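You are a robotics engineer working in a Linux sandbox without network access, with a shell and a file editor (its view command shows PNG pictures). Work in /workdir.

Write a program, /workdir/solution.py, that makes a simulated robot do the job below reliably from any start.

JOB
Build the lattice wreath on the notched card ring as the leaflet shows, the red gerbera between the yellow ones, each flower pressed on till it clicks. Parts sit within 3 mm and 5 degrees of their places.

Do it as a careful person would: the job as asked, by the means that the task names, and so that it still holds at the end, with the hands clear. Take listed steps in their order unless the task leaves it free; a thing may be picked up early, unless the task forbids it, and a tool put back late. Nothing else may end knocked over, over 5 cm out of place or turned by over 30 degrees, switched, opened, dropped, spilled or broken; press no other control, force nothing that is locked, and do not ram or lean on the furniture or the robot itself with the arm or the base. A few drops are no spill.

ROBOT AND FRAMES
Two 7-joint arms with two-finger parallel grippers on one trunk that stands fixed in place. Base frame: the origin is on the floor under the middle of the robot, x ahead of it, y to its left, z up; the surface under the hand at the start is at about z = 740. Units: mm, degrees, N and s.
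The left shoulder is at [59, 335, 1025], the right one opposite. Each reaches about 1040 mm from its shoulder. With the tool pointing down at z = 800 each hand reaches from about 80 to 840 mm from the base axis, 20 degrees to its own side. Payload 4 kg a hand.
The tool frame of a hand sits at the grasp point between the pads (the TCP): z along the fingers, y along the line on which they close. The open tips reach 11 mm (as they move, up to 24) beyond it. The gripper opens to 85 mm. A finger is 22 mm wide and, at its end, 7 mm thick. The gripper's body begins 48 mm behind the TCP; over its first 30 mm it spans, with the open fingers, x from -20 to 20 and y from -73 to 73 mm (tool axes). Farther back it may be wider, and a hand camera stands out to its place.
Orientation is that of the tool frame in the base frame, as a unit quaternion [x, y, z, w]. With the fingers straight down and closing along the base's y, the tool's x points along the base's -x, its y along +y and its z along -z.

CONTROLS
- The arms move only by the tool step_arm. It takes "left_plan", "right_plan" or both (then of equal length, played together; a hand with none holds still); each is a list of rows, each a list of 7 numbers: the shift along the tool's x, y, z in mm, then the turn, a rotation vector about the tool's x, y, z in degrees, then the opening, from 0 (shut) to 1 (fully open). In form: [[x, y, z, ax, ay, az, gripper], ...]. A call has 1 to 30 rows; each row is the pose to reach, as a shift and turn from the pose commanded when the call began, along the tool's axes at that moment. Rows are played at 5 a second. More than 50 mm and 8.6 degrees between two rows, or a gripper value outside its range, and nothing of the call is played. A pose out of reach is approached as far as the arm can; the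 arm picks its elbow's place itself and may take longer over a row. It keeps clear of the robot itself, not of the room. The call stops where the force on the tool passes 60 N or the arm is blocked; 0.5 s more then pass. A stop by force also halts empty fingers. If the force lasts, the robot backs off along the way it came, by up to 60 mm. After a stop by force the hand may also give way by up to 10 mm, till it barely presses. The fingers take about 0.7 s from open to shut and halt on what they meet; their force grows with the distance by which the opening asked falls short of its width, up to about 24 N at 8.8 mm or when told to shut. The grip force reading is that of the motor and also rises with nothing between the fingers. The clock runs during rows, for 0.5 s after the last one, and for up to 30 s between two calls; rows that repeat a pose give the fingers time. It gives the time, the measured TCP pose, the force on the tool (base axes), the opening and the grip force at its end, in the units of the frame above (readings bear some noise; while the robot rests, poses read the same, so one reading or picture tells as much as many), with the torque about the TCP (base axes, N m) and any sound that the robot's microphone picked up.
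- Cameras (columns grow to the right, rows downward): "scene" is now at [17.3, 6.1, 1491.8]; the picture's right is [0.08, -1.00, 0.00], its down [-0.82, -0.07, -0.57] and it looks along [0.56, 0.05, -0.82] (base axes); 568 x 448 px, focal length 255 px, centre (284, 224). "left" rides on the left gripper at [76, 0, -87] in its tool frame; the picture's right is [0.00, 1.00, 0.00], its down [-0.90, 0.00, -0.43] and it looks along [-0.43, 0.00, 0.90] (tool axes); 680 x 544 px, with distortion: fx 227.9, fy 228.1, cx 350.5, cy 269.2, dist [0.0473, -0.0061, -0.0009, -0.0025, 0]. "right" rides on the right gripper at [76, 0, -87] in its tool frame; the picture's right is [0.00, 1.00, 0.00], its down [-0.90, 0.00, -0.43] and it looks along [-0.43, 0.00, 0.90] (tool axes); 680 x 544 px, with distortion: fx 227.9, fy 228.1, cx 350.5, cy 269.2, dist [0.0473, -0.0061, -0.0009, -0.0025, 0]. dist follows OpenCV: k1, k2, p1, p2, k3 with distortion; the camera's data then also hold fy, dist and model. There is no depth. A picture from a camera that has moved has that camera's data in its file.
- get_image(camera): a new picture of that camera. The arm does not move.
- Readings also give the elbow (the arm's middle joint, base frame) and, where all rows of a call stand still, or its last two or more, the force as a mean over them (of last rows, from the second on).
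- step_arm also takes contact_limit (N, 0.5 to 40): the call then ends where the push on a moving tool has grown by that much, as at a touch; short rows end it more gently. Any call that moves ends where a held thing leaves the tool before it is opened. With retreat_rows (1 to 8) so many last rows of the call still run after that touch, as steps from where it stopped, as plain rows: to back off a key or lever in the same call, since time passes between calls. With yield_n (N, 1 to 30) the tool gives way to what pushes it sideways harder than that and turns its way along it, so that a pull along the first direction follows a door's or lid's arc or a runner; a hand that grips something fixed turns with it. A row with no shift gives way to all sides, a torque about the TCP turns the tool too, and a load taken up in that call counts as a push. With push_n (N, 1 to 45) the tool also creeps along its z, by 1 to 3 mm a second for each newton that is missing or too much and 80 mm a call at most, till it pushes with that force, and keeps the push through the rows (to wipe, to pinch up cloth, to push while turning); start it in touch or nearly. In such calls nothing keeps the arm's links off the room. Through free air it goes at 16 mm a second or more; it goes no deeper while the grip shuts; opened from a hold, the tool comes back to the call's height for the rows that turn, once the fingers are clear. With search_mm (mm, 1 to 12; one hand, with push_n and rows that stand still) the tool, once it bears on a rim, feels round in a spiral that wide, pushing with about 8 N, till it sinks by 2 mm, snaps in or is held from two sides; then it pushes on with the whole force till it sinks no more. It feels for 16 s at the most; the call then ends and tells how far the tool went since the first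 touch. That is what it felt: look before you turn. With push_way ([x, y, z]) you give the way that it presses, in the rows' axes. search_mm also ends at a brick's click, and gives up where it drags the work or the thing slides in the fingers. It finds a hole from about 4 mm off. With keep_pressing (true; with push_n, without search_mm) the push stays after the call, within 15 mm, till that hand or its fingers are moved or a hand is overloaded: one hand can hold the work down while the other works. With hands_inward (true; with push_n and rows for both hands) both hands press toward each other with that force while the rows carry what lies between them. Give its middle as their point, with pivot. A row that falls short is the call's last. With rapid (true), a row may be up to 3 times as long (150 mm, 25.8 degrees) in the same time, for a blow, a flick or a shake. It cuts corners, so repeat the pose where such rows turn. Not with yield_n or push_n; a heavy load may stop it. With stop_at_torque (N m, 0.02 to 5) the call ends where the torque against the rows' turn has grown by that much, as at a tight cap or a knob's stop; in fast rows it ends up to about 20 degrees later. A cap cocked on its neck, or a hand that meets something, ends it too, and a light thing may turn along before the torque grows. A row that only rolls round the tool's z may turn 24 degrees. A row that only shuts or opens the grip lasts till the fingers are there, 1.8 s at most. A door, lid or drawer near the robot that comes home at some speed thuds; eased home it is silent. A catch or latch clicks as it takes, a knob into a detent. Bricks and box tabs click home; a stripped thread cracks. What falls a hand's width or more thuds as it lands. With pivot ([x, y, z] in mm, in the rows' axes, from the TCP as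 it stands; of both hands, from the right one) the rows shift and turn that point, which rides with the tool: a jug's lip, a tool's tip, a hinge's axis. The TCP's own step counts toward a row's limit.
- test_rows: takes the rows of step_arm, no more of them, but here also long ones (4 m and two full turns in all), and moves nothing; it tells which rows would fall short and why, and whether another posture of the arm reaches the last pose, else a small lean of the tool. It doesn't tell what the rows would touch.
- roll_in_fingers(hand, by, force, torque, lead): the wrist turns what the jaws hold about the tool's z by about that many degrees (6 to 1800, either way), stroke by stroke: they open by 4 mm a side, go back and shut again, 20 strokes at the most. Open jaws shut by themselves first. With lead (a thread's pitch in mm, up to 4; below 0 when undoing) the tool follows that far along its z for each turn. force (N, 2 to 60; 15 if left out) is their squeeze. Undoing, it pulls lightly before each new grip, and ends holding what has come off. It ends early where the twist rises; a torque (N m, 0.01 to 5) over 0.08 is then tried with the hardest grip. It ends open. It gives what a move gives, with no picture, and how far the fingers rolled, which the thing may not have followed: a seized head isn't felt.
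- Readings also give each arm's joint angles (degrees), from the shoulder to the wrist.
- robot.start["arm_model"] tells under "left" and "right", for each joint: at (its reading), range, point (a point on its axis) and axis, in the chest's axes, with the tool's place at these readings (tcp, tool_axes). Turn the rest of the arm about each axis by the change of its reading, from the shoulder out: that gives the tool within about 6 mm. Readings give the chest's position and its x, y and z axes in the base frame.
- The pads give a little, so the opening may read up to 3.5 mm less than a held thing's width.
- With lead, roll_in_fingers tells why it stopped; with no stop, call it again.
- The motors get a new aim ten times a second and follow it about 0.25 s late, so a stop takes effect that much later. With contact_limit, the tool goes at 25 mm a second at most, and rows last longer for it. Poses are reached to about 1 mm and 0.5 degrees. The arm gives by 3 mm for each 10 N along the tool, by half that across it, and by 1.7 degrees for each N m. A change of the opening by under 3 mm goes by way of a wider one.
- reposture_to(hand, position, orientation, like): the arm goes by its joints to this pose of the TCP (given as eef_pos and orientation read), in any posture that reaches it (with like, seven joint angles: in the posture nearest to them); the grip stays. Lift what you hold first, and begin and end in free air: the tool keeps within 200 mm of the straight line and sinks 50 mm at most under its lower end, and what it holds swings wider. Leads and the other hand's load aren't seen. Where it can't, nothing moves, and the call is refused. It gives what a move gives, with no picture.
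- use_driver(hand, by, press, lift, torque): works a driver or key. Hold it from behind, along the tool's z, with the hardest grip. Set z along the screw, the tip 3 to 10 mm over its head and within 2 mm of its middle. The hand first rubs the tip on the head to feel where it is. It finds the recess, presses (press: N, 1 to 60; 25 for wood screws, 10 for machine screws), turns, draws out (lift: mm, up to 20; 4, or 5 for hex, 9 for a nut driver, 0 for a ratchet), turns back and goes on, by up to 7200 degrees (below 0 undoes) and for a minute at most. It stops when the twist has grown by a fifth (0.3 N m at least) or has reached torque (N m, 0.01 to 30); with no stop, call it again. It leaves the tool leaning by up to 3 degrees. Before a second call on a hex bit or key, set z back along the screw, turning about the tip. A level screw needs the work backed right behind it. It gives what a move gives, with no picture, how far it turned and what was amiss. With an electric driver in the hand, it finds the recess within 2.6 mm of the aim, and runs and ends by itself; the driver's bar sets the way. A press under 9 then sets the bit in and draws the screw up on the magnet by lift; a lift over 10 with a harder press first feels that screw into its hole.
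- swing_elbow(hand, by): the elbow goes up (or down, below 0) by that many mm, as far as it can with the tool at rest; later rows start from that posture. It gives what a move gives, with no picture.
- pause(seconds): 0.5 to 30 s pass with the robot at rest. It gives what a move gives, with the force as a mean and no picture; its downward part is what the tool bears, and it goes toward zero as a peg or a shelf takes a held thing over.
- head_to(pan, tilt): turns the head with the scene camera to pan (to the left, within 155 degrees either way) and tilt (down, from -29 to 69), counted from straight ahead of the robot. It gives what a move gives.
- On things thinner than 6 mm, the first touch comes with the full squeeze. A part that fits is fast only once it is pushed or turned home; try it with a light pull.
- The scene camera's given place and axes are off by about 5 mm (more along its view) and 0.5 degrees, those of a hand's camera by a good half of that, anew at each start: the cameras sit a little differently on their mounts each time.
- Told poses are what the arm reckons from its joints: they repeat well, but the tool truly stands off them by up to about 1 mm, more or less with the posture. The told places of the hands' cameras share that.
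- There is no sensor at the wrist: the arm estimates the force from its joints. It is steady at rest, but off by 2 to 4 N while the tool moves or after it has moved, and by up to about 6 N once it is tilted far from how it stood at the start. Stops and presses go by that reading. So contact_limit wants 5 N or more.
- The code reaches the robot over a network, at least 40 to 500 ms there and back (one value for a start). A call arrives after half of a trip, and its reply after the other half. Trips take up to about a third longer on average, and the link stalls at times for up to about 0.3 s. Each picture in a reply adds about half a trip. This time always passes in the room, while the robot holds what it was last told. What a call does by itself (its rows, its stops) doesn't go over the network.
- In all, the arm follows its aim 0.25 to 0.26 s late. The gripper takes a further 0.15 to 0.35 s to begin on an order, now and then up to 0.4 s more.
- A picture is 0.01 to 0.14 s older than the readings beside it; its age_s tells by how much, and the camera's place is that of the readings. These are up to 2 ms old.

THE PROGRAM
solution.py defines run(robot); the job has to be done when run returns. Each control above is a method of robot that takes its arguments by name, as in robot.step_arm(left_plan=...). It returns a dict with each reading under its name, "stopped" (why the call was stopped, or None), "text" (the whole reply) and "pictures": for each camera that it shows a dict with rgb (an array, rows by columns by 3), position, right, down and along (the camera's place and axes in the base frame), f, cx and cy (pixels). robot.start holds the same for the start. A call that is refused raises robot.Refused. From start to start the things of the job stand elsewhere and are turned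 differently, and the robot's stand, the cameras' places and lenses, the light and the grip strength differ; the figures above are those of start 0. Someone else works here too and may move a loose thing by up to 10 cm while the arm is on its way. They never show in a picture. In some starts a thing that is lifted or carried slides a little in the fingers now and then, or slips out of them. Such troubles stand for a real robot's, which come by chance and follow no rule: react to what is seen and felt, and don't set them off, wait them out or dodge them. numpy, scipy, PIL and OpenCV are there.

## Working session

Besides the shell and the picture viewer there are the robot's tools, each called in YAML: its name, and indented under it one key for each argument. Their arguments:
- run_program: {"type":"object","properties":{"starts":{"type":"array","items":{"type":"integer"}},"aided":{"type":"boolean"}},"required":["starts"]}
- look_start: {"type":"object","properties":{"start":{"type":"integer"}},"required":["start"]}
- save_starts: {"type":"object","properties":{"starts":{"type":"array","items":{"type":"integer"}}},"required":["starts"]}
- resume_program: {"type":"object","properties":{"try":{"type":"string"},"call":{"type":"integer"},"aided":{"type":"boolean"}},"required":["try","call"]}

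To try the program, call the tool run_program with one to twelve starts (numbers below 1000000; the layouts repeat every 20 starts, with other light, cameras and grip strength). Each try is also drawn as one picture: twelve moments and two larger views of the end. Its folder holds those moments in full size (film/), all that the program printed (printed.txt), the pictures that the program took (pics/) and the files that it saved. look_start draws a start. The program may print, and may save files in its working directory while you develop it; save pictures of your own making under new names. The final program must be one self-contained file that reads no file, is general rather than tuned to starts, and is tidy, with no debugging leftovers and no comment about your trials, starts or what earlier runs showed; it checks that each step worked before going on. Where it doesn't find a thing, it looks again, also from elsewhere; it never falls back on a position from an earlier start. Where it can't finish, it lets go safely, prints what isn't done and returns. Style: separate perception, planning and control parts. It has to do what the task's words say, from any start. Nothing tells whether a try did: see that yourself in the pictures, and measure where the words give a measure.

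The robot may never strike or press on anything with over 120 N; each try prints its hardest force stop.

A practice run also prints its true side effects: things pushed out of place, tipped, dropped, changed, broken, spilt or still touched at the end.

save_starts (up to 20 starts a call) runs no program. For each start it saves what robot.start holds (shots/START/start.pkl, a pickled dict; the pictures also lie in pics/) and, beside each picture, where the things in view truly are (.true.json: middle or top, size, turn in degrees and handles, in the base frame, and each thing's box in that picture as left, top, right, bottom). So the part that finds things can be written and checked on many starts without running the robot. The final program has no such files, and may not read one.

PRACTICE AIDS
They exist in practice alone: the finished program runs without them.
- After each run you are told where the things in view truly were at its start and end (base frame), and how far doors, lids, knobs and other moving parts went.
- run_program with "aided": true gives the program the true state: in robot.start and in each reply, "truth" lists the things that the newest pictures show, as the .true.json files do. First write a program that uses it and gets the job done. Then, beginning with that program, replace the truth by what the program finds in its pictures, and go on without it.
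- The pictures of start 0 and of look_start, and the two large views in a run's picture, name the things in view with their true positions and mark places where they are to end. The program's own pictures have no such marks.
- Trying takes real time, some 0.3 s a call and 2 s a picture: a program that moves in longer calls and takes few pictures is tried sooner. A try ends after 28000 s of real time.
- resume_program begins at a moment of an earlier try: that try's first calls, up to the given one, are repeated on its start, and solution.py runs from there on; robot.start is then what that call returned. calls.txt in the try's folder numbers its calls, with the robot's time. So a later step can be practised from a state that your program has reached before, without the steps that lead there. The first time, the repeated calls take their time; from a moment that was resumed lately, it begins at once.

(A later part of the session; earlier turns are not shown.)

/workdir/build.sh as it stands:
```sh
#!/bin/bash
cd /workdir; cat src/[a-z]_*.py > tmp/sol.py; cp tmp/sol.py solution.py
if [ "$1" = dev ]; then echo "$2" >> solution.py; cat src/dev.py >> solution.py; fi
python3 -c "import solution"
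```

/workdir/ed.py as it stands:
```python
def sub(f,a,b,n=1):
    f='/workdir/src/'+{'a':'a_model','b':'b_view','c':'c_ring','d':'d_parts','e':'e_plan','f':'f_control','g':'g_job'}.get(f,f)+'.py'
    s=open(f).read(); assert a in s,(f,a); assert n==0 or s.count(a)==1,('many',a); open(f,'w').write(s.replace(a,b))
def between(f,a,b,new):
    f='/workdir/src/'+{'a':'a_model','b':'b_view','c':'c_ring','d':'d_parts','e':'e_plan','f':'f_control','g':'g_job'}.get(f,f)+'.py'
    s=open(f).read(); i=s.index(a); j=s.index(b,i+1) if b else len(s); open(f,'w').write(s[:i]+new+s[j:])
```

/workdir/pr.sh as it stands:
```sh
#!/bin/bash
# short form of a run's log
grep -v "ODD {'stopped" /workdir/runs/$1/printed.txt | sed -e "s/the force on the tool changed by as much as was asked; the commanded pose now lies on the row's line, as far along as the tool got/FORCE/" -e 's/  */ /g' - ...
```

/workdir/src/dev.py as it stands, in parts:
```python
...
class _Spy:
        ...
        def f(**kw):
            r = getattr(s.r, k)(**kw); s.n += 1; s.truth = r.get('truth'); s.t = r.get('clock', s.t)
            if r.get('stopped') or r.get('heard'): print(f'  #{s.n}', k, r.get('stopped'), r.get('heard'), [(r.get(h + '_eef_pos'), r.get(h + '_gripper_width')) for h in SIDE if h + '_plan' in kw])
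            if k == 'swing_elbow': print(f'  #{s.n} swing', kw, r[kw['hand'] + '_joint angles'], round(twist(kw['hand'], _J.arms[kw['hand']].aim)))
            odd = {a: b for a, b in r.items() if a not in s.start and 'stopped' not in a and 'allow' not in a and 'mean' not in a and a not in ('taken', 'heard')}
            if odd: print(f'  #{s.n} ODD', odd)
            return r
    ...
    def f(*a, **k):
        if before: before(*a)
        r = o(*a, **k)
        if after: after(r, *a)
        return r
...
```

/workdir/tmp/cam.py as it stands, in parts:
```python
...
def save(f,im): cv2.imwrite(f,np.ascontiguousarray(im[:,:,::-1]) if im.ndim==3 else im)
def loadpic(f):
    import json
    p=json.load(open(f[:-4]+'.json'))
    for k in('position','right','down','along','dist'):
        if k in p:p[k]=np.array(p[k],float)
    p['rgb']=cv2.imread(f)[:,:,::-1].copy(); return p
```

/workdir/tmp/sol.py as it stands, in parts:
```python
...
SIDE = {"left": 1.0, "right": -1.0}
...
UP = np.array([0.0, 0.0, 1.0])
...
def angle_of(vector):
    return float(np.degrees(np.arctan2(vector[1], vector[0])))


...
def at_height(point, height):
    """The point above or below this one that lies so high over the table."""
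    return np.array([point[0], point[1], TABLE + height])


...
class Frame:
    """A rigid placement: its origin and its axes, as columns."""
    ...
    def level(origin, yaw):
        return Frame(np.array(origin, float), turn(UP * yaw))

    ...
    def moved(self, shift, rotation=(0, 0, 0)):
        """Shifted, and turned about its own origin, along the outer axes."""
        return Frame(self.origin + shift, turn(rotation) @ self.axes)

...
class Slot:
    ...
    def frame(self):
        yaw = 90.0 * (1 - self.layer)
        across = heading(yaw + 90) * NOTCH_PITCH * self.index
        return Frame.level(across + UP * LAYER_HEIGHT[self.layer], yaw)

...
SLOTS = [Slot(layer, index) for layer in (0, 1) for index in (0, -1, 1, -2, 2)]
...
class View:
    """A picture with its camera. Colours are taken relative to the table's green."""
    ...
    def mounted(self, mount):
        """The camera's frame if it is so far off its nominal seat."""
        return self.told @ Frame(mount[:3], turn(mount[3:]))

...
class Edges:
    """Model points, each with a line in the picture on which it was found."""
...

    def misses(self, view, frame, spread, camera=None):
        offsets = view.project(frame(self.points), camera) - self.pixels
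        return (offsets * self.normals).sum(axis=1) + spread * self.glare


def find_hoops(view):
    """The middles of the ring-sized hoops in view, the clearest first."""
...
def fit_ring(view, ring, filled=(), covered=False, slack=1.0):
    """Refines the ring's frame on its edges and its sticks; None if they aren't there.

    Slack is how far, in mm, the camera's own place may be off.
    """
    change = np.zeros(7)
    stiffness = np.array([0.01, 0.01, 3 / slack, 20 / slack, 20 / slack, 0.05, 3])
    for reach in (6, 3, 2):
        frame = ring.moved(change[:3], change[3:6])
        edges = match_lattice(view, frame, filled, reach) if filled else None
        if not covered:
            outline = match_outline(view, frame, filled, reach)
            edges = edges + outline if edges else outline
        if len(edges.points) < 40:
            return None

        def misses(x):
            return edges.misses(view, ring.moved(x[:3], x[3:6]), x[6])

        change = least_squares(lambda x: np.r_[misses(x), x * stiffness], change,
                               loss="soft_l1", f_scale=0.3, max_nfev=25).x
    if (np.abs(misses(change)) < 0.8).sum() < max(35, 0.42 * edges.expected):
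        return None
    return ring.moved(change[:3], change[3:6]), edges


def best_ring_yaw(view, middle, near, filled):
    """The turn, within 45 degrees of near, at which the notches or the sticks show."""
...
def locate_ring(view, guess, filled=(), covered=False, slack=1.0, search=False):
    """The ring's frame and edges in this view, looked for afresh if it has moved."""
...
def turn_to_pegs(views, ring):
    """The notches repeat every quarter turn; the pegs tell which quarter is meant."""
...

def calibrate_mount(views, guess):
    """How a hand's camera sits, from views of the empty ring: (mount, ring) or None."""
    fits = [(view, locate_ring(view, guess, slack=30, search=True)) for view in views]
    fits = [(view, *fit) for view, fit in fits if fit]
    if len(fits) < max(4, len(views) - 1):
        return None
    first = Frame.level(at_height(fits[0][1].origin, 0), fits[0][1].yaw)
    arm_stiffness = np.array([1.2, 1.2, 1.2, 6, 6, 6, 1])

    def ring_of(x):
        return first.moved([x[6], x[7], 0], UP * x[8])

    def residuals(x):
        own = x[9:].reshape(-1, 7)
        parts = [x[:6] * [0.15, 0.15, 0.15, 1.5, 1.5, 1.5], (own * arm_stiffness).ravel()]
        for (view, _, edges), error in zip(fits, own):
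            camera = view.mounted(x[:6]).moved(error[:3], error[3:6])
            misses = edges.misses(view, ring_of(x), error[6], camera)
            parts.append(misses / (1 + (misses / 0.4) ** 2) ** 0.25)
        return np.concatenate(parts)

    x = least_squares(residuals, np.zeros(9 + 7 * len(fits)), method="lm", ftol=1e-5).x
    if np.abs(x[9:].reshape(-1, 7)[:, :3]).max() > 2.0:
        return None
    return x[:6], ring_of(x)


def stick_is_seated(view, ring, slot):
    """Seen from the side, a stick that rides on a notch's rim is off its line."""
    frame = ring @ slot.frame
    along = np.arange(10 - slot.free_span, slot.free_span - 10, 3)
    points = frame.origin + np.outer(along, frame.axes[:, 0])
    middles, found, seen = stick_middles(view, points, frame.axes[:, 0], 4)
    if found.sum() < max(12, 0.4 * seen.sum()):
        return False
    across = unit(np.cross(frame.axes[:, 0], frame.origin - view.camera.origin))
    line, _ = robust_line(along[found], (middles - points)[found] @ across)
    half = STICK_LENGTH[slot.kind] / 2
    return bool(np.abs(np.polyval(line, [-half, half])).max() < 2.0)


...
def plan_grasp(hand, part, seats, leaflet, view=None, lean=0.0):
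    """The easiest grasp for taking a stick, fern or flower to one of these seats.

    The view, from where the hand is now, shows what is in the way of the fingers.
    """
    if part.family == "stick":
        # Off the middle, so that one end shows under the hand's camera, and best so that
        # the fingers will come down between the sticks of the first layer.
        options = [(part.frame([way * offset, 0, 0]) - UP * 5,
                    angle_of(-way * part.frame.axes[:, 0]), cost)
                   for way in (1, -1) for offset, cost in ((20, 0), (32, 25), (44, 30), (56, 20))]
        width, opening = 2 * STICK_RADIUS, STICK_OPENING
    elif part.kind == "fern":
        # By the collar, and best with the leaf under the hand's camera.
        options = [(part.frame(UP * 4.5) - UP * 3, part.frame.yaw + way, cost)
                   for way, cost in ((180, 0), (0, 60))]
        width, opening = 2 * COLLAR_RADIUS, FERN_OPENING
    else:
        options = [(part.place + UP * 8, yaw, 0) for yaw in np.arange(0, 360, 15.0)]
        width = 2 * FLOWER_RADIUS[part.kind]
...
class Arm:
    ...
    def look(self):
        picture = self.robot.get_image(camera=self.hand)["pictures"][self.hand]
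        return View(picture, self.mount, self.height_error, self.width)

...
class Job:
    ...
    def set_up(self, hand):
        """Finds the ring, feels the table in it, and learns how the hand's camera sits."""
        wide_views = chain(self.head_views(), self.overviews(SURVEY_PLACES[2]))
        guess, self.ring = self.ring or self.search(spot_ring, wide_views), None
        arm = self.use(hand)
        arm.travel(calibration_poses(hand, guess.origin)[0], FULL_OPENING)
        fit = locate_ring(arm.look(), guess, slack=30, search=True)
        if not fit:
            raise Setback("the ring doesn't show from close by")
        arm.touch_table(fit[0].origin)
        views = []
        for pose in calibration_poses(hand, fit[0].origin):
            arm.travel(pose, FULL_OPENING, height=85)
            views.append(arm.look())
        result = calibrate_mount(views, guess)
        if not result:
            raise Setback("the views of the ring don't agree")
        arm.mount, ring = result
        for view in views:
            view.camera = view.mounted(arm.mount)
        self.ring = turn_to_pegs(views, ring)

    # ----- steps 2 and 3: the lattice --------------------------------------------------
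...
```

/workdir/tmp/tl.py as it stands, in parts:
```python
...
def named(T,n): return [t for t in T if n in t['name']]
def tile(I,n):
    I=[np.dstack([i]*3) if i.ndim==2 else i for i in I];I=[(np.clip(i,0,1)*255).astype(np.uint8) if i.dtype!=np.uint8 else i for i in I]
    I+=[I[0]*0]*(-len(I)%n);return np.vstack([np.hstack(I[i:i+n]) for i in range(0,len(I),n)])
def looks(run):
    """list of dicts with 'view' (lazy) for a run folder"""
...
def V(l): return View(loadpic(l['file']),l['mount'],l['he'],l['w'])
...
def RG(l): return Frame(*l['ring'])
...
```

```bash
cd /workdir; cp -r src src_013; python3 - <<'E'
import sys; sys.path.insert(0,'/workdir')
from ed import *
sub('e','''        options = [(part.frame([way * offset, 0, 0]) - UP * 5,
                    angle_of(-way * part.frame.axes[:, 0]), cost)
                   for way in (1, -1) for offset, cost in ((20, 0), (32, 25), (44, 30), (56, 20))]
''','''        costs = {56: 0, 44: 25, 68: 30, 36: 40} if part.kind == "long" else {20: 0, 32: 25, 44: 30, 54: 20}
        options = [(part.frame([way * offset, 0, 0]) - UP * 5,
                    angle_of(-way * part.frame.axes[:, 0]), cost)
                   for way in (1, -1) for offset, cost in costs.items()]
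''')
E
./build.sh; ./pr.sh 013_start11 | grep -v "swing\|ODD" | cut -c1-200 | head -90
```

```text
 #11 stopped in row 8 (left hand): FORCE None [([397.8, 1.8, 763.5], 0.0)]
 #22 mount left [-1.01 2.67 -4.37 0.22 0.11 0.02] he -0.48
#22 t=41.8 done the set-up of the left hand; ring [397.24 0.84] 0.20 true-est [-0.24 -0.84 0. ] yaw -90.0 tilt 0
 #28 stopped in row 8 (right hand): FORCE None [([397.0, -3.3, 764.7], 0.0)]
Trouble with the set-up of the right hand: the views of the ring don't agree
Trouble with the set-up of the right hand: the ring doesn't show from close by
 #52 stopped in row 8 (right hand): FORCE None [([397.7, -2.3, 764.6], 0.0)]
Trouble with the set-up of the right hand: the views of the ring don't agree
 #71 stopped in row 9 (right hand): FORCE None [([398.3, -2.5, 764.7], 0.0)]
 #82 mount right [ 2.82 -0.35 8.99 0.34 0.09 0.08] he 0.72
#82 t=171.9 done the set-up of the right hand; ring [397.32 0.33] 0.08 true-est [-0.32 -0.33 0. ] yaw -90.0 tilt 0
 #88 seen right long [ 395.26 -184.98 758.27] yaw 6.2 tilt 0.2 L 264.3 true-est [-1.26 -0.02 -1.27] yaw 6.0 tilt 0
 #92 picked long in hand [-20.35 0. 19.86] w 6.8 off aim [ 0.05 0.79 -0.11] yaw 6.2 tilt 0.2 tw 197 q7 -20.9 true-est [-0.93 -0. -0.57] yaw 6.0 tilt 0
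Trouble with a long stick: its end doesn't show
 #95 lower long in hand [-20.35 0. 19.86] w 6.8 off aim [ 0.36 -0.08 -0.13] yaw 6.3 tilt 0.3 tw 197 q7 -22.0 true-est [-1.37 0.1 -1.52] yaw 6.0 tilt 0
 #96 release long in hand [-20.35 0. 19.86] w 6.8 off aim [0.16 0.92 0.23] yaw 6.2 tilt 0.3 tw 197 q7 -22.6 true-est [-0.98 -0.98 -1.5 ] yaw 6.0 tilt 0
 #104 seen right long [ 394.66 -184.7 757.48] yaw 6.3 tilt 0.2 L 264.2 true-est [-1.66 0.7 -0.48] yaw 6.0 tilt 0
 #108 picked long in hand [-19.96 -0. 19.36] w 6.8 off aim [ 0.04 -0.15 -0.24] yaw 6.2 tilt 0.2 tw 197 q7 -28.0 true-est [-1.79 -0.15 -0.08] yaw 6.0 tilt 0
Trouble with a long stick: its end doesn't show
 #111 lower long in hand [-19.96 -0. 19.36] w 6.8 off aim [-0.05 0.19 0.01] yaw 6.5 tilt 0.2 tw 197 q7 -28.2 true-est [-1.71 -0.39 -0.38] yaw 6.0 tilt 0
 #112 release long in hand [-19.96 -0. 19.36] w 6.8 off aim [0.16 0.12 0.02] yaw 6.4 tilt 0.2 tw 197 q7 -29.4 true-est [-0.9 -0.33 -0.88] yaw 6.0 tilt 0
 #120 seen right long [ 395.21 -185.28 758.7 ] yaw 6.2 tilt 0.2 L 263.3 true-est [-1.21 0.28 -1.7 ] yaw 6.0 tilt 0
 #124 picked long in hand [-19.92 0. 19.19] w 6.8 off aim [-0.25 -0.23 0.35] yaw 6.2 tilt 0.3 tw 197 q7 -31.8 true-est [-2. -0.38 -2.2 ] yaw 6.0 tilt 0
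Trouble with a long stick: its end doesn't show
 #127 lower long in hand [-19.92 0. 19.19] w 6.8 off aim [-0.16 -0.35 -0.25] yaw 6.3 tilt 0.2 tw 197 q7 -32.1 true-est [-1.1 -0.31 -2.49] yaw 6.0 tilt 1
 #128 release long in hand [-19.92 0. 19.19] w 6.8 off aim [0.51 0.3 1.41] yaw 6.2 tilt 0.2 tw 197 q7 -33.3 true-est [-1.68 -0.05 -3.81] yaw 6.0 tilt 0
 #136 seen right long [ 395.17 -185.97 757.69] yaw 6.2 tilt 0.3 L 265.0 true-est [-1.17 -0.03 -0.69] yaw 6.0 tilt 0
 #140 picked long in hand [-19.74 -0. 19.29] w 6.8 off aim [-0.05 -0.75 0.32] yaw 6.3 tilt 0.4 tw 197 q7 -36.1 true-est [-1.38 -0.17 -0.09] yaw 6.0 tilt 1
Trouble with a long stick: its end doesn't show
 #143 lower long in hand [-19.74 -0. 19.29] w 6.8 off aim [-0.38 -0.84 0.14] yaw 6.3 tilt 0.3 tw 197 q7 -37.2 true-est [-0.91 -0.91 -0.98] yaw 6.0 tilt 1
 #144 release long in hand [-19.74 -0. 19.29] w 6.8 off aim [-0.15 -0.78 -0.14] yaw 6.2 tilt 0.6 tw 197 q7 -39.0 true-est [-1.35 -0.35 -1.01] yaw 6.0 tilt 1
 #152 seen right long [ 398.43 -214.23 758.05] yaw 6.3 tilt 0.2 L 264.5 true-est [-1.43 0.23 -1.05] yaw 6.0 tilt 0
 #156 picked long in hand [-20.01 0. 19.34] w 6.8 off aim [-0.09 -0.04 0.12] yaw 6.1 tilt 0.2 tw 193 q7 -35.8 true-est [-1.3 -0.78 -1.15] yaw 6.0 tilt 0
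Trouble with a long stick: its end doesn't show
 #159 lower long in hand [-20.01 0. 19.34] w 6.8 off aim [-0.45 0.55 -0.13] yaw 6.7 tilt 0.2 tw 193 q7 -35.2 true-est [-1.88 -0.32 -0.89] yaw 7.0 tilt 0
 #160 release long in hand [-20.01 0. 19.34] w 6.8 off aim [0.19 0.04 0.03] yaw 6.2 tilt 0.2 tw 193 q7 -37.6 true-est [-1.56 0.12 -1.59] yaw 6.0 tilt 0
 #168 seen right long [ 397.7 -214.48 756.75] yaw 6.2 tilt 0.1 L 265.4 true-est [-0.7 0.48 0.25] yaw 6.0 tilt 0
 #172 picked long in hand [-20.11 -0. 19.35] w 6.8 off aim [-0.34 -0.44 0.4 ] yaw 6.2 tilt 0.4 tw 193 q7 -39.9 true-est [-0.28 -0.15 -0.05] yaw 6.0 tilt 1
Trouble with a long stick: its end doesn't show
 #175 lower long in hand [-20.11 -0. 19.35] w 6.8 off aim [0.1 0.18 0.06] yaw 6.4 tilt 0.4 tw 193 q7 -40.8 true-est [-0.64 -0.57 0.18] yaw 6.0 tilt 1
 #176 release long in hand [-20.11 -0. 19.35] w 6.8 off aim [ 0.42 -0.6 -0.13] yaw 6.3 tilt 0.3 tw 193 q7 -43.5 true-est [-1.01 -0.81 -0.04] yaw 6.0 tilt 1
 #185 seen right long [ 398.09 -215.18 757.92] yaw 6.3 tilt 0.2 L 264.2 true-est [-1.09 0.18 -0.92] yaw 6.0 tilt 0
 #189 picked long in hand [-20.13 0. 19.37] w 6.8 off aim [ 0.44 -0.15 -0.12] yaw 6.3 tilt 0.2 tw 192 q7 -19.8 true-est [-0.6 -0.59 -0.72] yaw 6.0 tilt 0
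Trouble with a long stick: its end doesn't show
 #192 lower long in hand [-20.13 0. 19.37] w 6.8 off aim [-0.33 -0.4 -0.29] yaw 6.5 tilt 0.5 tw 192 q7 -19.5 true-est [-0.69 -0.14 -0.44] yaw 7.0 tilt 0
 #193 release long in hand [-20.13 0. 19.37] w 6.8 off aim [-0.17 0.3 0.17] yaw 6.5 tilt 0.4 tw 193 q7 -20.4 true-est [-0.85 0.07 -0.48] yaw 7.0 tilt 0
 #201 seen right long [ 398.21 -215.63 757.62] yaw 6.3 tilt 0.0 L 264.8 true-est [-1.21 -0.37 -0.62] yaw 6.0 tilt 0
 #205 picked long in hand [-20.17 -0. 19.68] w 6.8 off aim [-0.01 0.1 0.37] yaw 6.4 tilt 0.1 tw 192 q7 -24.9 true-est [-1.14 -0.41 -0.52] yaw 6.0 tilt 0
 #206 FORCED DROP of long at [ 406.31 -132.67 830.14]
Trouble with a long stick: it slipped out of the fingers
 #213 seen right stick [ 420.96 -149.9 765.05] yaw 44.7 tilt 0.2 L 314.7 true-est [-17.96 -17.1 -1.05] yaw 44.0 tilt 45
 #215 stopped in row 2 (right hand): FORCE None [([434.6, -132.5, 817.3], 20.5)]
Trouble with a long stick: something is in the way of the fingers
 #221 seen right stick [ 421.88 -149.76 764.63] yaw 44.2 tilt 0.5 L 312.8 true-est [-18.88 -17.24 -0.63] yaw 44.0 tilt 45
 #223 stopped in row 3 (right hand): FORCE None [([433.1, -136.0, 806.3], 22.7)]
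Trouble with a long stick: something is in the way of the fingers
 #229 seen right stick [ 416.58 -164.89 765.88] yaw 35.9 tilt 0.6 L 308.9 true-est [-10.58 -7.11 -1.88] yaw 36.0 tilt 44
 #233 seen right long [ 401.1 -243.08 758.04] yaw 6.3 tilt 0.4 L 264.7 true-est [-1.1 0.08 -1.04] yaw 6.0 tilt 0
 #237 picked long in hand [-17.84 -0. 13.55] w 7.3 off aim [-0.22 -0.54 -0.16] yaw 5.9 tilt 1.9 tw 189 q7 -51.7 true-est [-0.72 -0.45 -1.35] yaw 6.0 tilt 0
 #240 lower long in hand [-19.06 0. 13.21] w 7.3 off aim [ 0. -0.21 -0.41] yaw 90.1 tilt 0.3 tw 133 q7 13.8 true-est [-0.65 0.68 -0.9 ] yaw 90.0 tilt 2
 #241 release long in hand [-19.06 0. 13.21] w 7.3 off aim [-0.02 0.09 0.33] yaw 90.1 tilt 0.2 tw 133 q7 12.7 true-est [-0.65 1.13 -0.97] yaw 90.0 tilt 2
#246 t=512.6 done a long stick; ring [416.03 -15.26] 0.15 true-est [-1.03 -0.74 0. ] yaw -90.0 tilt 0
 #250 seen right long [ 395.97 -190.29 757.34] yaw 6.3 tilt 0.3 L 264.9 true-est [-0.97 0.29 -0.34] yaw 6.0 tilt 0
 #254 picked long in hand [-55.65 -0. 19.85] w 6.8 off aim [-0.09 -0.04 -0.4 ] yaw 6.4 tilt 0.3 tw 195 q7 4.5 true-est [-1.2 -0.53 0.56] yaw 6.0 tilt 1
 #255 FORCED DROP of long at [453.66 -59.2 830.07]
Trouble with a long stick: it slipped out of the fingers
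 #262 seen right long [ 434.5 -121.75 770.39] yaw 71.5 tilt 11.3 L 265.4 true-est [-0.5 -0.25 -2.39] yaw 71.0 tilt 15
 #266 picked long in hand [-55.43 0. 8.81] w 7.3 off aim [0.13 0.43 0.3 ] yaw 71.5 tilt 11.3 tw 143 q7 41.5 true-est [-0.44 -0.35 -1.2 ] yaw 71.0 tilt 14
 #269 lower long in hand [-55.23 0. 8.85] w 7.3 off aim [-0.26 -0.01 -0.08] yaw 90.4 tilt 0.1 tw 133 q7 56.4 true-est [-0.86 -0.52 -1.45] yaw 90.0 tilt 7
 #270 stopped in row 5 (right hand): FORCE None [([454.1, 36.7, 776.7], 7.3)]
 #273 lower long in hand [-56.7 0. 8.55] w 7.3 off aim [-0.34 0.24 -0.33] yaw 90.2 tilt 0.3 tw 133 q7 56.4 true-est [-0.64 1.25 4.23] yaw 90.0 tilt 5
 #274 stopped in row 5 (right hand): FORCE None [([454.4, 38.6, 776.7], 7.3)]
 #277 lower long in hand [-56.72 0. 8.55] w 7.3 off aim [-0.17 0.08 0.1 ] yaw 90.1 tilt 0.2 tw 133 q7 55.7 true-est [0.16 1.18 4.32] yaw 90.0 tilt 6
 #278 stopped in row 5 (right hand): FORCE None [([454.6, 39.1, 776.5], 7.3)]
Trouble with a long stick: it doesn't go into its notches
 #279 lower long in hand [-56.72 0. 8.55] w 7.3 off aim [-0.32 -0.27 -0.01] yaw 71.4 tilt 11.7 tw 143 q7 38.5 true-est [0.96 1.94 4.09] yaw 71.0 tilt 17
 #280 stopped in row 7 (right hand): FORCE None [([451.5, -70.1, 783.7], 6.8)]
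 #280 release long in hand [-56.72 0. 8.55] w 6.8 off aim [0. 0. 0.] yaw 71.6 tilt 11.1 tw 143 q7 40.6 true-est [0.5 0.86 1.7 ] yaw 72.0 tilt 14
 #288 seen right long [ 425.75 -123.05 769.67] yaw 68.9 tilt 10.5 L 270.9 true-est [-0.75 2.05 -2.67] yaw 69.0 tilt 145
 #292 picked long in hand [-55.16 0. 9.45] w 7.3 off aim [ 0.23 -0.11 0.1 ] yaw 69.1 tilt 10.5 tw 145 q7 38.0 true-est [-0.06 1.31 -2.37] yaw 69.0 tilt 144
 #295 lower long in hand [-52.82 0. 9.88] w 7.3 off aim [ 0.35 -0.23 -0.18] yaw 90.1 tilt 0.2 tw 133 q7 54.0 true-est [-0.91 0.12 -1.21] yaw 90.0 tilt 143
 #296 stopped in row 5 (right hand): FORCE None [([454.8, 35.3, 777.7], 7.3)]
 #299 lower long in hand [-54.36 0. 9.59] w 6.8 off aim [ 0.04 -0.28 -0.12] yaw 90.5 tilt 0.3 tw 133 q7 55.3 true-est [-0.99 2.03 2.84] yaw 90.0 tilt 136
 #300 stopped in row 5 (right hand): FORCE None [([454.8, 37.2, 777.4], 6.8)]
 #303 lower long in hand [-54.4 0. 9.59] w 6.8 off aim [-0.28 0.54 -0.19] yaw 90.5 tilt 0.3 tw 133 q7 55.2 true-est [-0.19 1.07 2.94] yaw 90.0 tilt 136
 #304 stopped in row 5 (right hand): FORCE None [([453.8, 38.1, 777.3], 6.8)]
Trouble with a long stick: it doesn't go into its notches
 #305 lower long in hand [-54.4 0. 9.59] w 6.8 off aim [-0. -0.42 0.12] yaw 68.7 tilt 10.5 tw 145 q7 36.4 true-est [0.53 2.17 2.67] yaw 69.0 tilt 134
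 #306 release long in hand [-54.4 0. 9.59] w 6.8 off aim [ 0.07 -0.34 2.13] yaw 68.6 tilt 10.1 tw 145 q7 37.9 true-est [0.29 1.57 0.66] yaw 69.0 tilt 134
 #314 seen right long [ 402.04 -111.59 763.03] yaw 67.4 tilt 7.3 L 264.2 true-est [-1.04 -0.41 -1.03] yaw 67.0 tilt 147
```

```bash
cd /workdir; python3 - <<'E'
import sys; sys.path.insert(0,'/workdir')
from ed import *
sub('c','''    def misses(self, view''','''    def those(self, chosen):
        return Edges(self.points[chosen], self.pixels[chosen], self.normals[chosen],
                     self.glare[chosen], self.expected)

    def misses(self, view''')
sub('c','''    if (np.abs(misses(change)) < 0.8).sum() < max(35, 0.42 * edges.expected):
        return None
    return ring.moved(change[:3], change[3:6]), edges
''','''    agreeing = np.abs(misses(change)) < 0.8
    if agreeing.sum() < max(35, 0.42 * edges.expected):
        return None
    return ring.moved(change[:3], change[3:6]), edges.those(agreeing)
''')
sub('c','''def calibrate_mount(views, guess):
    """How a hand's camera sits, from views of the empty ring: (mount, ring) or None."""
    fits = [(view, locate_ring(view, guess, slack=30, search=True)) for view in views]
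''','''def sight_ring(view, guess):
    """Like locate_ring, for a camera whose seat isn't known yet."""
    fits = []
    for ahead in (0, -6, 6, -12, 12):
        view.camera = view.mounted(np.array([0, 0, ahead, 0, 0, 0.0]))
        fits.append(locate_ring(view, guess, slack=30, search=True))
    return max(filter(None, fits), key=lambda fit: len(fit[1].points), default=None)


def calibrate_mount(views, guess):
    """How a hand's camera sits, from views of the empty ring: (mount, ring) or None."""
    fits = [(view, sight_ring(view, guess)) for view in views]
''')
sub('g','''fit = locate_ring(arm.look(), guess, slack=30, search=True)''','''fit = sight_ring(arm.look(), guess)''')
E
./build.sh; cd tmp; cat > t14.py <<'E'
from tl import *
rng=np.random.default_rng(1)
for run in sys.argv[1:]:
    L=looks(run)
    for h in SIDE:
        S=[l for l in L.values() if 'set_up' in l['where'] and l['hand']==h and l['file']][-5:]
        m=[l for l in L.values() if l['hand']==h][-1]['mount']
        rg=[RG(l) for l in L.values() if l['ring']][0]
        for want in ([m[0],m[1],m[2]],[rng.uniform(-7,7),rng.uniform(-7,7),rng.choice([-15,15])]):
            vs=[]
            for l in S:
                p=loadpic(l['file']);A=np.column_stack([p['right'],p['down'],p['along']])
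                p['position']=np.array(p['position'])+A@(m[:3]-want)
                vs.append(View(p,np.zeros(6),l['he'],l['w']))
            t=time.time();g=Frame.level(rg.origin+[8,-6,0],0)
            F=[sight_ring(v,g) for v in vs];t1=time.time()
            r=calibrate_mount(vs,g)
            print(run,h,np.array(want),[f and (len(f[1].points),int(f[1].expected)) for f in F],r and r[0]-np.r_[want,m[3:]],'%.1f %.1f'%(t1-t,time.time()-t1))
E
export OMP_NUM_THREADS=1; (python3 t14.py 013_start11 013_start10 013_start13 013_start18 > o1.txt & python3 t14.py 010_start3 010_start14 011_start1 009_start19 > o2.txt; wait); cat o1.txt o2.txt
```

```text
013_start11 left [0. 0. 0.] [(516, 520), (315, 322), (527, 532), (308, 311), (481, 485)] [-1.    2.68 -4.36  0.22  0.11  0.04] 7.2 7.7
013_start11 left [  0.17   6.31 -15.  ] [(515, 519), (154, 316), (527, 532), None, (480, 485)] [-0.94  2.7  -4.15  0.25  0.1  -0.04] 5.6 4.8
013_start11 right [ 2.82 -0.35  8.99] [(494, 497), (322, 323), (515, 519), (304, 307), (448, 452)] [-0.05 -0.23  0.25 -0.06 -0.01  0.01] 5.0 5.1
013_start11 right [  6.28  -2.63 -15.  ] [(494, 497), (322, 323), (515, 519), (305, 307), (448, 452)] [-0.09 -0.22  0.32 -0.06 -0.   -0.01] 5.3 6.9
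013_start10 left [-1.34 -1.58 -2.25] [(505, 508), (310, 315), (523, 529), (297, 310), (472, 475)] [ 0.    0.01  0.    0.   -0.    0.01] 6.9 5.3
013_start10 left [ -1.07   4.59 -15.  ] [(505, 508), (310, 315), (523, 529), (294, 310), (472, 475)] [ 0.   -0.02  0.04 -0.   -0.    0.  ] 4.5 4.5
013_start10 right [-0.06  1.03  6.78] [(503, 506), (309, 313), (514, 519), (310, 315), (451, 457)] [ 0.   -0.06 -0.01 -0.02 -0.01  0.01] 4.9 5.6
013_start10 right [  0.69  -6.61 -15.  ] [(503, 506), (309, 313), (514, 519), (310, 315), (451, 457)] [-0.01 -0.03  0.07 -0.01 -0.    0.01] 5.3 5.7
013_start13 left [ 0.54 -0.33 -3.32] [(510, 513), (308, 312), (529, 533), (312, 314), (468, 471)] [-0.  0.  0.  0.  0. -0.] 6.7 7.3
013_start13 left [ 3.55  0.53 15.  ] [(510, 513), (308, 312), (529, 533), (311, 314), (468, 471)] [-0.05 -0.   -0.06  0.    0.01 -0.02] 7.0 6.9
013_start13 right [ 2.13 -0.22 -7.  ] [(514, 519), (315, 317), (536, 540), (287, 293), (485, 489)] [-0.  0. -0.  0.  0. -0.] 6.9 7.9
013_start13 right [  4.04  -2.76 -15.  ] [(514, 519), (315, 317), (536, 540), (287, 293), (484, 489)] [-0.03  0.01  0.02 -0.    0.01 -0.02] 6.2 7.3
013_start18 left [-0.81 -1.56 -0.34] [(502, 504), (304, 306), (524, 528), (305, 308), (471, 473)] [-0.  0.  0.  0.  0. -0.] 7.4 7.0
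013_start18 left [ -0.65  -5.12 -15.  ] [(502, 504), (304, 306), (524, 528), (305, 308), (471, 473)] [-0.01  0.02  0.05  0.    0.   -0.  ] 6.5 5.6
013_start18 right [-0.67 -1.12 -3.31] [(505, 509), (302, 305), (534, 538), (299, 302), (475, 478)] [-0.  0.  0.  0.  0. -0.] 7.3 6.7
013_start18 right [ -4.15  -3.33 -15.  ] [(505, 509), (302, 305), (534, 538), (299, 302), (475, 478)] [ 0.05  0.01  0.04  0.   -0.01  0.03] 5.9 5.6
010_start3 left [-1.48  0.5  -1.01] [(507, 510), (309, 312), (518, 522), (313, 315), (474, 476)] [ 0.  0. -0.  0. -0. -0.] 5.9 6.5
010_start3 left [  0.17   6.31 -15.  ] [(507, 510), (309, 312), (518, 522), (313, 315), (473, 475)] [-0.01 -0.02  0.04  0.    0.   -0.01] 5.0 5.5
010_start3 right [-1.19  0.39 -0.85] [(473, 507), (294, 306), (524, 531), (274, 309), (464, 471)] [ 0. -0. -0.  0. -0. -0.] 5.1 5.1
010_start3 right [  6.28  -2.63 -15.  ] [(473, 507), (294, 306), (524, 531), (274, 309), (464, 471)] [-0.1   0.01  0.05  0.    0.03 -0.05] 4.4 5.2
010_start14 left [-2.64 -1.42  5.  ] [(499, 503), (308, 312), (512, 517), (302, 307), (463, 465)] [ 0.02 -0.12  0.   -0.03 -0.02  0.09] 5.3 5.6
010_start14 left [ -1.07   4.59 -15.  ] [(499, 503), (308, 312), (511, 517), (300, 306), (463, 465)] [ 0.   -0.13  0.07 -0.03 -0.02  0.08] 4.3 4.9
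010_start14 right [ 1.03  1.3  -0.49] [(506, 509), (307, 308), (526, 529), (310, 313), (472, 477)] [ 0.  0.  0.  0. -0.  0.] 6.3 6.4
010_start14 right [  0.69  -6.61 -15.  ] [(506, 509), (307, 308), (526, 529), (310, 313), (472, 477)] [ 0.    0.03  0.05  0.   -0.    0.  ] 7.0 7.5
011_start1 left [-1.45  0.51 -3.38] [(515, 518), (135, 318), (521, 525), (312, 314), (482, 487)] [ 0.04 -0.19 -0.28 -0.04  0.01  0.1 ] 7.3 7.7
011_start1 left [ 3.55  0.53 15.  ] [None, (143, 314), (520, 525), (312, 314), (481, 487)] [ 0.27 -0.12 -0.38  0.01  0.02 -0.2 ] 7.4 6.7
011_start1 right [0.99 0.8  1.41] [(498, 502), (310, 312), (518, 521), (313, 315), (466, 468)] [-0. -0. -0. -0.  0. -0.] 6.5 8.3
011_start1 right [  4.04  -2.76 -15.  ] [(498, 502), (310, 312), (518, 521), (313, 315), (466, 468)] [-0.04  0.01  0.05  0.    0.01 -0.02] 6.4 7.5
009_start19 left [-0.36  1.47 -2.73] [(515, 518), (315, 322), (521, 525), (312, 314), (475, 482)] [ 0.   -0.    0.   -0.   -0.    0.01] 8.9 6.3
009_start19 left [ -0.65  -5.12 -15.  ] [(515, 518), (314, 322), (521, 525), (312, 314), (475, 482)] [ 0.01  0.03  0.04  0.   -0.    0.01] 5.0 6.0
009_start19 right [0.38 2.39 1.3 ] [(497, 501), (305, 309), (518, 521), (310, 313), (469, 472)] [-0.   -0.01 -0.   -0.   -0.    0.  ] 5.5 5.4
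009_start19 right [ -4.15  -3.33 -15.  ] [(497, 501), (305, 309), (518, 521), (310, 313), (469, 472)] [ 0.05  0.02  0.05  0.   -0.01  0.03] 5.6 7.4
```

```bash
cd /workdir; ./pr.sh 013_start18 | grep -v "swing\|ODD\| lower \| release " | cut -c1-190 | tail -60 | head -50
```

```text
Trouble with a yellow flower: it isn't where it was seen
Trouble with a yellow flower: it isn't where it was seen
Trouble with a yellow flower: it isn't where it was seen
Trouble with a yellow flower: it isn't where it was seen
Trouble with a yellow flower: it isn't where it was seen
Trouble with a yellow flower: none is to be seen
Trouble: GAVE UP a yellow flower
 #638 seen left white [364.16 170.97 740. ] yaw 0.0 tilt 0.0 L 0.0 
 #643 picked white in hand [-0.41 -0.16 30.08] w 43.2 off aim [0.35 0.38 0.24] yaw -30.0 tilt 0.2 tw 178 q7 22.7 
 #644 FORCED DROP of white at [430.19 119.7 848. ]
Trouble with a white flower: it slipped out of the fingers
 #651 seen left white [426.06 118.25 757.73] yaw 0.0 tilt 0.0 L 0.0 
 #653 stopped in row 5 (left hand): FORCE None [([426.1, 118.0, 796.6], 60.0)]
Trouble with a white flower: something is in the way of the fingers
 #659 seen left white [426.52 120.17 747.33] yaw 0.0 tilt 0.0 L 0.0 
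 #661 stopped in row 3 (left hand): FORCE None [([423.2, 120.7, 797.3], 60.5)]
Trouble with a white flower: something is in the way of the fingers
 #667 seen left white [426.4 117.81 757.66] yaw 0.0 tilt 0.0 L 0.0 
 #669 stopped in row 5 (left hand): FORCE None [([420.9, 118.2, 798.3], 60.5)]
Trouble with a white flower: something is in the way of the fingers
 #675 seen left white [427.13 119.72 747.7 ] yaw 0.0 tilt 0.0 L 0.0 
 #677 stopped in row 3 (left hand): FORCE None [([426.6, 118.8, 796.5], 60.5)]
Trouble with a white flower: something is in the way of the fingers
 #683 seen left white [732.6 305.62 740. ] yaw 0.0 tilt 0.0 L 0.0 
 #688 picked white in hand [-1.34 0.15 29.7 ] w 42.9 off aim [-0.07 -0.31 -0.18] yaw -0.0 tilt 0.2 tw 183 q7 25.3 
Trouble with a white flower: the ring isn't where it was
Trouble with a white flower: the ring is nowhere to be seen
Trouble with a white flower: the ring is nowhere to be seen
Trouble with a white flower: the ring is nowhere to be seen
Trouble with a white flower: the ring is nowhere to be seen
Trouble with a white flower: the ring is nowhere to be seen
Trouble with a white flower: the ring is nowhere to be seen
Trouble: GAVE UP a white flower
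 #831 seen left white [426.66 118.08 757.27] yaw 0.0 tilt 0.0 L 0.0 
 #833 stopped in row 5 (left hand): FORCE None [([427.0, 117.7, 796.1], 60.5)]
Trouble with a white flower: something is in the way of the fingers
 #839 seen left white [427.12 120.04 747.65] yaw 0.0 tilt 0.0 L 0.0 
 #841 stopped in row 3 (left hand): FORCE None [([424.2, 120.2, 797.4], 60.5)]
Trouble with a white flower: something is in the way of the fingers
 #848 seen left white [427.15 117.68 760.27] yaw 0.0 tilt 0.0 L 0.0 
 #850 stopped in row 5 (left hand): FORCE None [([421.6, 118.0, 798.5], 60.5)]
Trouble with a white flower: something is in the way of the fingers
 #856 seen left white [428. 119.94 746.78] yaw 0.0 tilt 0.0 L 0.0 
 #858 stopped in row 3 (left hand): FORCE None [([427.7, 119.6, 796.2], 60.5)]
Trouble with a white flower: something is in the way of the fingers
 #864 seen left white [732.35 306.59 740. ] yaw 0.0 tilt 0.0 L 0.0 
 #869 picked white in hand [-1.74 0.14 29.64] w 42.9 off aim [-0.03 -0.07 0.5 ] yaw -0.1 tilt 0.3 tw 182 q7 24.9 
Trouble with a white flower: the ring isn't where it was
 #872 FORCED DROP of white at [482.03 136.62 848. ]
Trouble putting it back: it slipped out of the fingers
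```

```bash
cd /workdir; python3 - <<'E'
import sys; sys.path.insert(0,'/workdir')
from ed import *
between('c','def sight_ring','def stick_is_seated','''def sight_ring(view, guess):
    """The empty ring's frame and edges, for a camera whose seat isn't known yet, or None."""
    for ahead in (0, -6, 6, -12, 12):
        view.camera = view.mounted(np.array([0, 0, ahead, 0, 0, 0.0]))
        fit = locate_ring(view, guess, slack=30, search=True)
        if fit and len(fit[1].points) > 0.8 * fit[1].expected:
            return fit
    return None


def solve_mount(views, fits):
    """The camera's seat and the ring's frame on which these fits agree, or None."""
    fits = [(view, *fit) for view, fit in zip(views, fits) if fit]
    if len(fits) < 3:
        return None
    first = Frame.level(at_height(fits[0][1].origin, 0), fits[0][1].yaw)
    arm_stiffness = np.array([1.2, 1.2, 1.2, 6, 6, 6, 1])

    def ring_of(x):
        return first.moved([x[6], x[7], 0], UP * x[8])

    def residuals(x):
        own = x[9:].reshape(-1, 7)
        parts = [x[:6] * [0.15, 0.15, 0.15, 1.5, 1.5, 1.5], (own * arm_stiffness).ravel()]
        for (view, _, edges), error in zip(fits, own):
            camera = view.mounted(x[:6]).moved(error[:3], error[3:6])
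            misses = edges.misses(view, ring_of(x), error[6], camera)
            parts.append(misses / (1 + (misses / 0.4) ** 2) ** 0.25)
        return np.concatenate(parts)

    x = least_squares(residuals, np.zeros(9 + 7 * len(fits)), method="lm", ftol=1e-5).x
    if np.abs(x[9:].reshape(-1, 7)[:, :3]).max() > 2.0:
        return None
    return x[:6], ring_of(x)


def calibrate_mount(views, guess):
    """How a hand's camera sits, from views of the empty ring: (mount, ring) or None."""
    rough = solve_mount(views, [sight_ring(view, guess) for view in views])
    if not rough:
        return None
    for view in views:
        view.camera = view.mounted(rough[0])
    return solve_mount(views, [fit_ring(view, rough[1], slack=3) for view in views])


''')
sub('g','''        arm.mount, ring = result
        for view in views:
            view.camera = view.mounted(arm.mount)
        self.ring = turn_to_pegs(views, ring)
''','''        arm.mount, self.ring = result[0], turn_to_pegs(views, result[1])
''')
E
./build.sh; cd tmp; export OMP_NUM_THREADS=1; (python3 t14.py 013_start11 013_start10  > o1.txt & python3 t14.py 010_start3 011_start1  > o2.txt; wait); cat o1.txt o2.txt
cat > t15.py <<'E'
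from tl import *
L=looks('013_start18')
S=[l for n,l in L.items() if 688<n<740]
for l in S: print(l['n'],l['where'],RG(l).origin,RG(l).yaw,[(t['centre'],t['yaw'],t['tilt']) for t in named(l['truth'],'ring')])
save(tile([V(l).rgb for l in S[:4]],2))
E
python3 t15.py
```

```text
013_start11 left [0. 0. 0.] [(515, 519), (315, 322), (527, 532), (308, 311), (481, 485)] [-1.    2.67 -4.37  0.22  0.11  0.04] 2.1 2.7
013_start11 left [  0.17   6.31 -15.  ] [(478, 518), None, (527, 532), None, (480, 485)] [-0.99  2.65 -4.32  0.22  0.1   0.04] 5.6 6.4
013_start11 right [ 2.82 -0.35  8.99] [(494, 497), (322, 323), (514, 520), (285, 307), (448, 452)] [-0.05 -0.23  0.25 -0.06 -0.01  0.  ] 2.5 3.4
013_start11 right [  6.28  -2.63 -15.  ] [(494, 497), (322, 323), (515, 519), (305, 307), (448, 452)] [-0.09 -0.22  0.32 -0.06 -0.   -0.01] 3.1 4.1
013_start10 left [-1.34 -1.58 -2.25] [(505, 508), (310, 315), (522, 529), (295, 310), (472, 475)] [ 0.01  0.    0.    0.   -0.    0.01] 1.6 3.1
013_start10 left [ -1.07   4.59 -15.  ] [(505, 508), (310, 315), (523, 529), (294, 310), (471, 475)] [ 0.   -0.02  0.04 -0.   -0.    0.01] 3.8 5.5
013_start10 right [-0.06  1.03  6.78] [(503, 506), (309, 313), (513, 519), (310, 315), (451, 457)] [ 0.   -0.06 -0.01 -0.02 -0.01  0.01] 1.7 2.8
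013_start10 right [  0.69  -6.61 -15.  ] [(503, 506), (307, 313), (513, 519), (310, 315), (451, 457)] [-0.01 -0.03  0.06 -0.01 -0.    0.  ] 2.4 3.9
010_start3 left [-1.48  0.5  -1.01] [(507, 510), (309, 312), (518, 522), (313, 315), (473, 475)] [ 0.  0.  0.  0. -0. -0.] 2.1 3.6
010_start3 left [  0.17   6.31 -15.  ] [(507, 510), (309, 312), (518, 522), (313, 315), (473, 475)] [-0.02 -0.01  0.04  0.    0.01 -0.01] 5.0 5.5
010_start3 right [-1.19  0.39 -0.85] [(473, 507), (294, 306), (524, 531), (274, 309), (463, 471)] [-0. -0. -0. -0.  0. -0.] 1.5 3.1
010_start3 right [  6.28  -2.63 -15.  ] [(473, 507), (290, 304), (524, 531), (274, 309), (464, 471)] [-0.1   0.01  0.04  0.    0.03 -0.05] 2.9 4.2
011_start1 left [-1.45  0.51 -3.38] [(494, 516), None, (520, 525), (312, 314), (481, 487)] [-0.01  0.06 -0.02  0.    0.02  0.01] 2.4 3.2
011_start1 left [ -1.07   4.59 -15.  ] [(515, 518), None, (521, 525), (311, 314), (481, 487)] [-0.02  0.05  0.02  0.    0.02  0.  ] 3.3 4.2
011_start1 right [0.99 0.8  1.41] [(498, 502), (310, 312), (518, 521), (313, 315), (466, 468)] [-0.01 -0.   -0.   -0.    0.   -0.  ] 1.5 2.7
011_start1 right [  0.69  -6.61 -15.  ] [(498, 502), (310, 312), (518, 521), (313, 315), (466, 468)] [-0.    0.03  0.05  0.    0.    0.  ] 2.5 4.0
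690 ['add_flower', 'push_onto_peg', 'watch_ring'] [492.42   6.02 740.  ] 2.2174129531460887 [([459.0, 25.0, 766.0], -86.0, 0)]
696 ['_attempt', 'find_ring_again', 'overviews'] [492.42   6.02 740.  ] 2.2174129531460887 [([459.0, 25.0, 766.0], -86.0, 0)]
698 ['_attempt', 'find_ring_again', 'overviews'] [492.42   6.02 740.  ] 2.2174129531460887 [([459.0, 25.0, 766.0], -86.0, 0)]
701 ['_attempt', 'find_ring_again', 'overviews'] [492.42   6.02 740.  ] 2.2174129531460887 [([459.0, 25.0, 766.0], -86.0, 0)]
703 ['_attempt', 'find_ring_again', 'overviews'] [492.42   6.02 740.  ] 2.2174129531460887 [([459.0, 25.0, 766.0], -86.0, 0)]
706 ['_attempt', 'find_ring_again', 'overviews'] [492.42   6.02 740.  ] 2.2174129531460887 [([459.0, 25.0, 766.0], -86.0, 0)]
708 ['_attempt', 'find_ring_again', 'overviews'] [492.42   6.02 740.  ] 2.2174129531460887 [([459.0, 25.0, 766.0], -86.0, 0)]
711 ['_attempt', 'find_ring_again', 'overviews'] [492.42   6.02 740.  ] 2.2174129531460887 [([459.0, 25.0, 766.0], -86.0, 0)]
713 ['_attempt', 'find_ring_again', 'overviews'] [492.42   6.02 740.  ] 2.2174129531460887 [([459.0, 25.0, 766.0], -86.0, 0)]
716 ['_attempt', 'find_ring_again', 'overviews'] [492.42   6.02 740.  ] 2.2174129531460887 [([459.0, 25.0, 766.0], -86.0, 0)]
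718 ['_attempt', 'find_ring_again', 'overviews'] [492.42   6.02 740.  ] 2.2174129531460887 [([459.0, 25.0, 766.0], -86.0, 0)]
720 ['_attempt', 'find_ring_again', 'overviews'] [492.42   6.02 740.  ] 2.2174129531460887 [([459.0, 25.0, 766.0], -86.0, 0)]
723 ['_attempt', 'find_ring_again', 'overviews'] [492.42   6.02 740.  ] 2.2174129531460887 [([459.0, 25.0, 766.0], -86.0, 0)]
725 ['_attempt', 'find_ring_again', 'overviews'] [492.42   6.02 740.  ] 2.2174129531460887 [([459.0, 25.0, 766.0], -86.0, 0)]
728 ['_attempt', 'find_ring_again', 'overviews'] [492.42   6.02 740.  ] 2.2174129531460887 [([459.0, 25.0, 766.0], -86.0, 0)]
730 ['_attempt', 'find_ring_again', 'overviews'] [492.42   6.02 740.  ] 2.2174129531460887 [([459.0, 25.0, 766.0], -86.0, 0)]
733 ['_attempt', 'find_ring_again', 'overviews'] [492.42   6.02 740.  ] 2.2174129531460887 [([459.0, 25.0, 766.0], -86.0, 0)]
735 ['_attempt', 'find_ring_again', 'overviews'] [492.42   6.02 740.  ] 2.2174129531460887 [([459.0, 25.0, 766.0], -86.0, 0)]
738 ['_attempt', 'find_ring_again', 'overviews'] [492.42   6.02 740.  ] 2.2174129531460887 [([459.0, 25.0, 766.0], -86.0, 0)]Traceback (most recent call last):
  File "/workdir/tmp/t15.py", line 5, in <module>
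    save(tile([V(l).rgb for l in S[:4]],2))
    ~~~~^^^^^^^^^^^^^^^^^^^^^^^^^^^^^^^^^^^
TypeError: save() missing 1 required positional argument: 'im'
```

View /workdir/tmp/o.png

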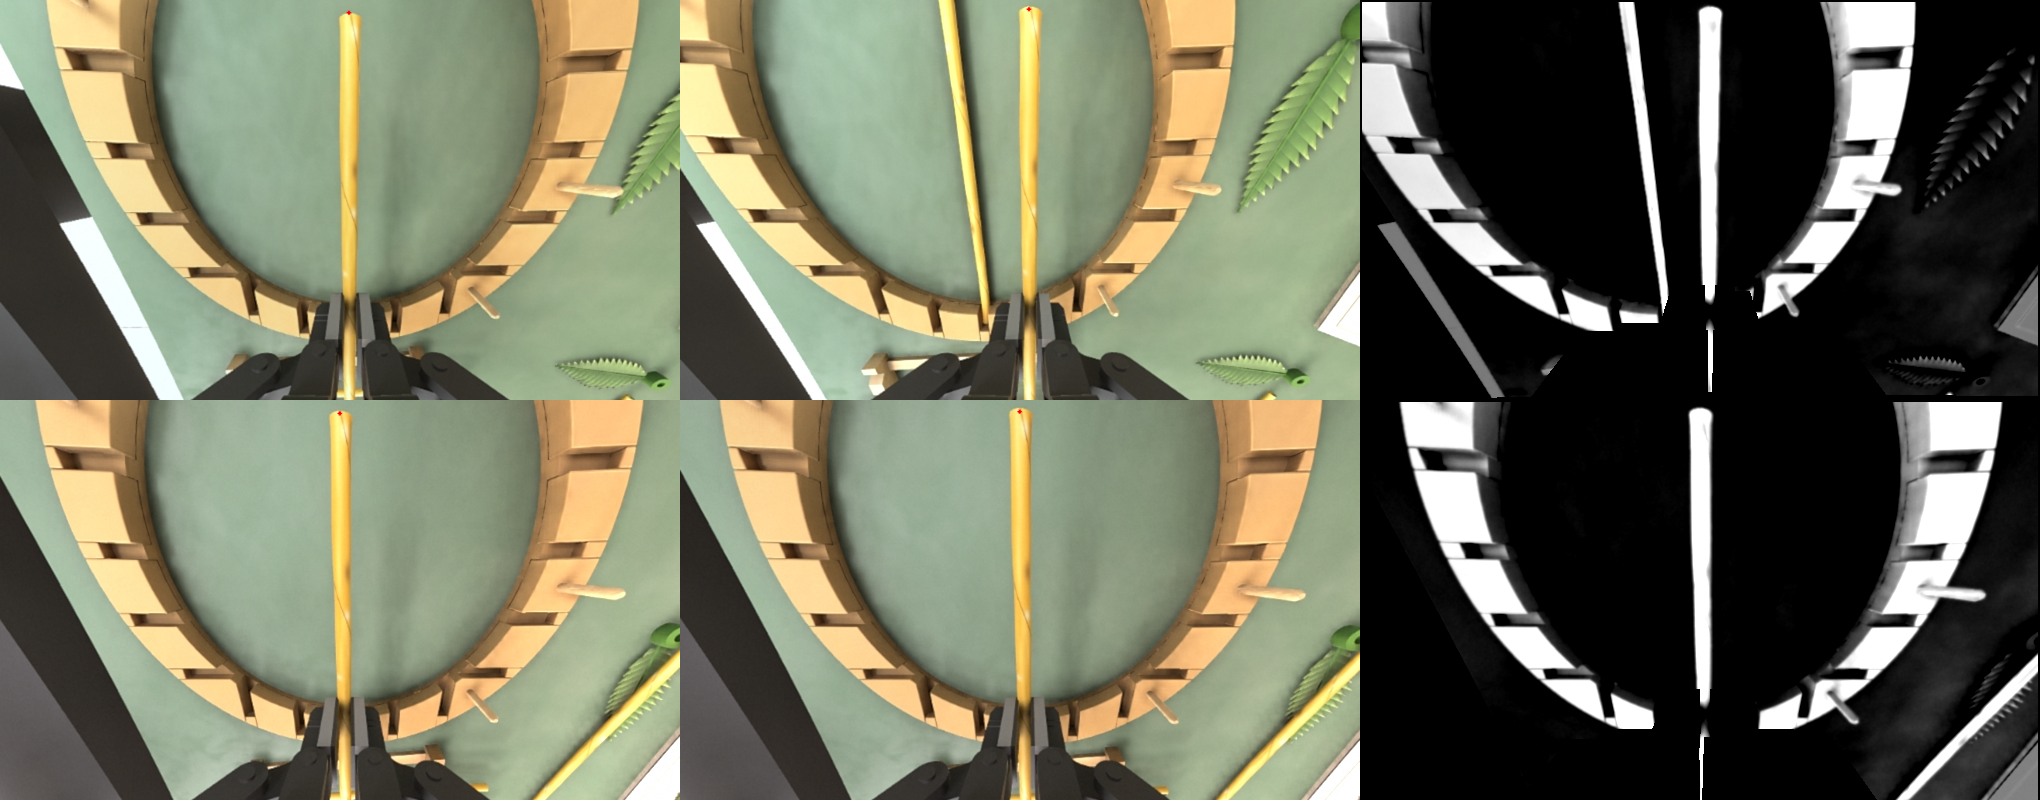

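```bash
cd /workdir/tmp; export OMP_NUM_THREADS=1; grep -n "def save" -A3 cam.py; cat > t15.py <<'E'
from tl import *
L=looks('013_start18')
S=[l for n,l in L.items() if 688<n<740]
for l in S[:4]:
    v=V(l);H=find_hoops(v);print(l['n'],H)
    for m in H+[np.array([459,25,740.])]:
        y=best_ring_yaw(v,m,2,SLOTS);f=fit_ring(v,Frame.level(m,y),SLOTS,True);print('  ',m,y,f and (f[0].origin,f[0].yaw,len(f[1].points),f[1].expected))
save('o.png',tile([V(l).rgb for l in S[:4]],2))
E
python3 t15.py
```

```text
31:def save(f,im): cv2.imwrite(f,np.ascontiguousarray(im[:,:,::-1]) if im.ndim==3 else im)
32-def loadpic(f):
33-    import json
34-    p=json.load(open(f[:-4]+'.json'))
690 []
   [459.  25. 740.] 5.0 (array([459.12,  25.24, 741.26]), 4.33821200931634, 192, np.int64(355))
696 []
   [459.  25. 740.] 5.0 (array([458.98,  25.59, 740.37]), 4.432502815163734, 239, np.int64(380))
698 []
   [459.  25. 740.] 5.0 (array([458.47,  25.45, 740.73]), 4.404359146009606, 244, np.int64(380))
701 [array([ 505.42, -301.3 ,  740.  ])]
   [ 505.42 -301.3   740.  ] 8.0 None
   [459.  25. 740.] 5.0 (array([460.22,  24.93, 740.64]), 4.365540681241238, 221, np.int64(380))
```

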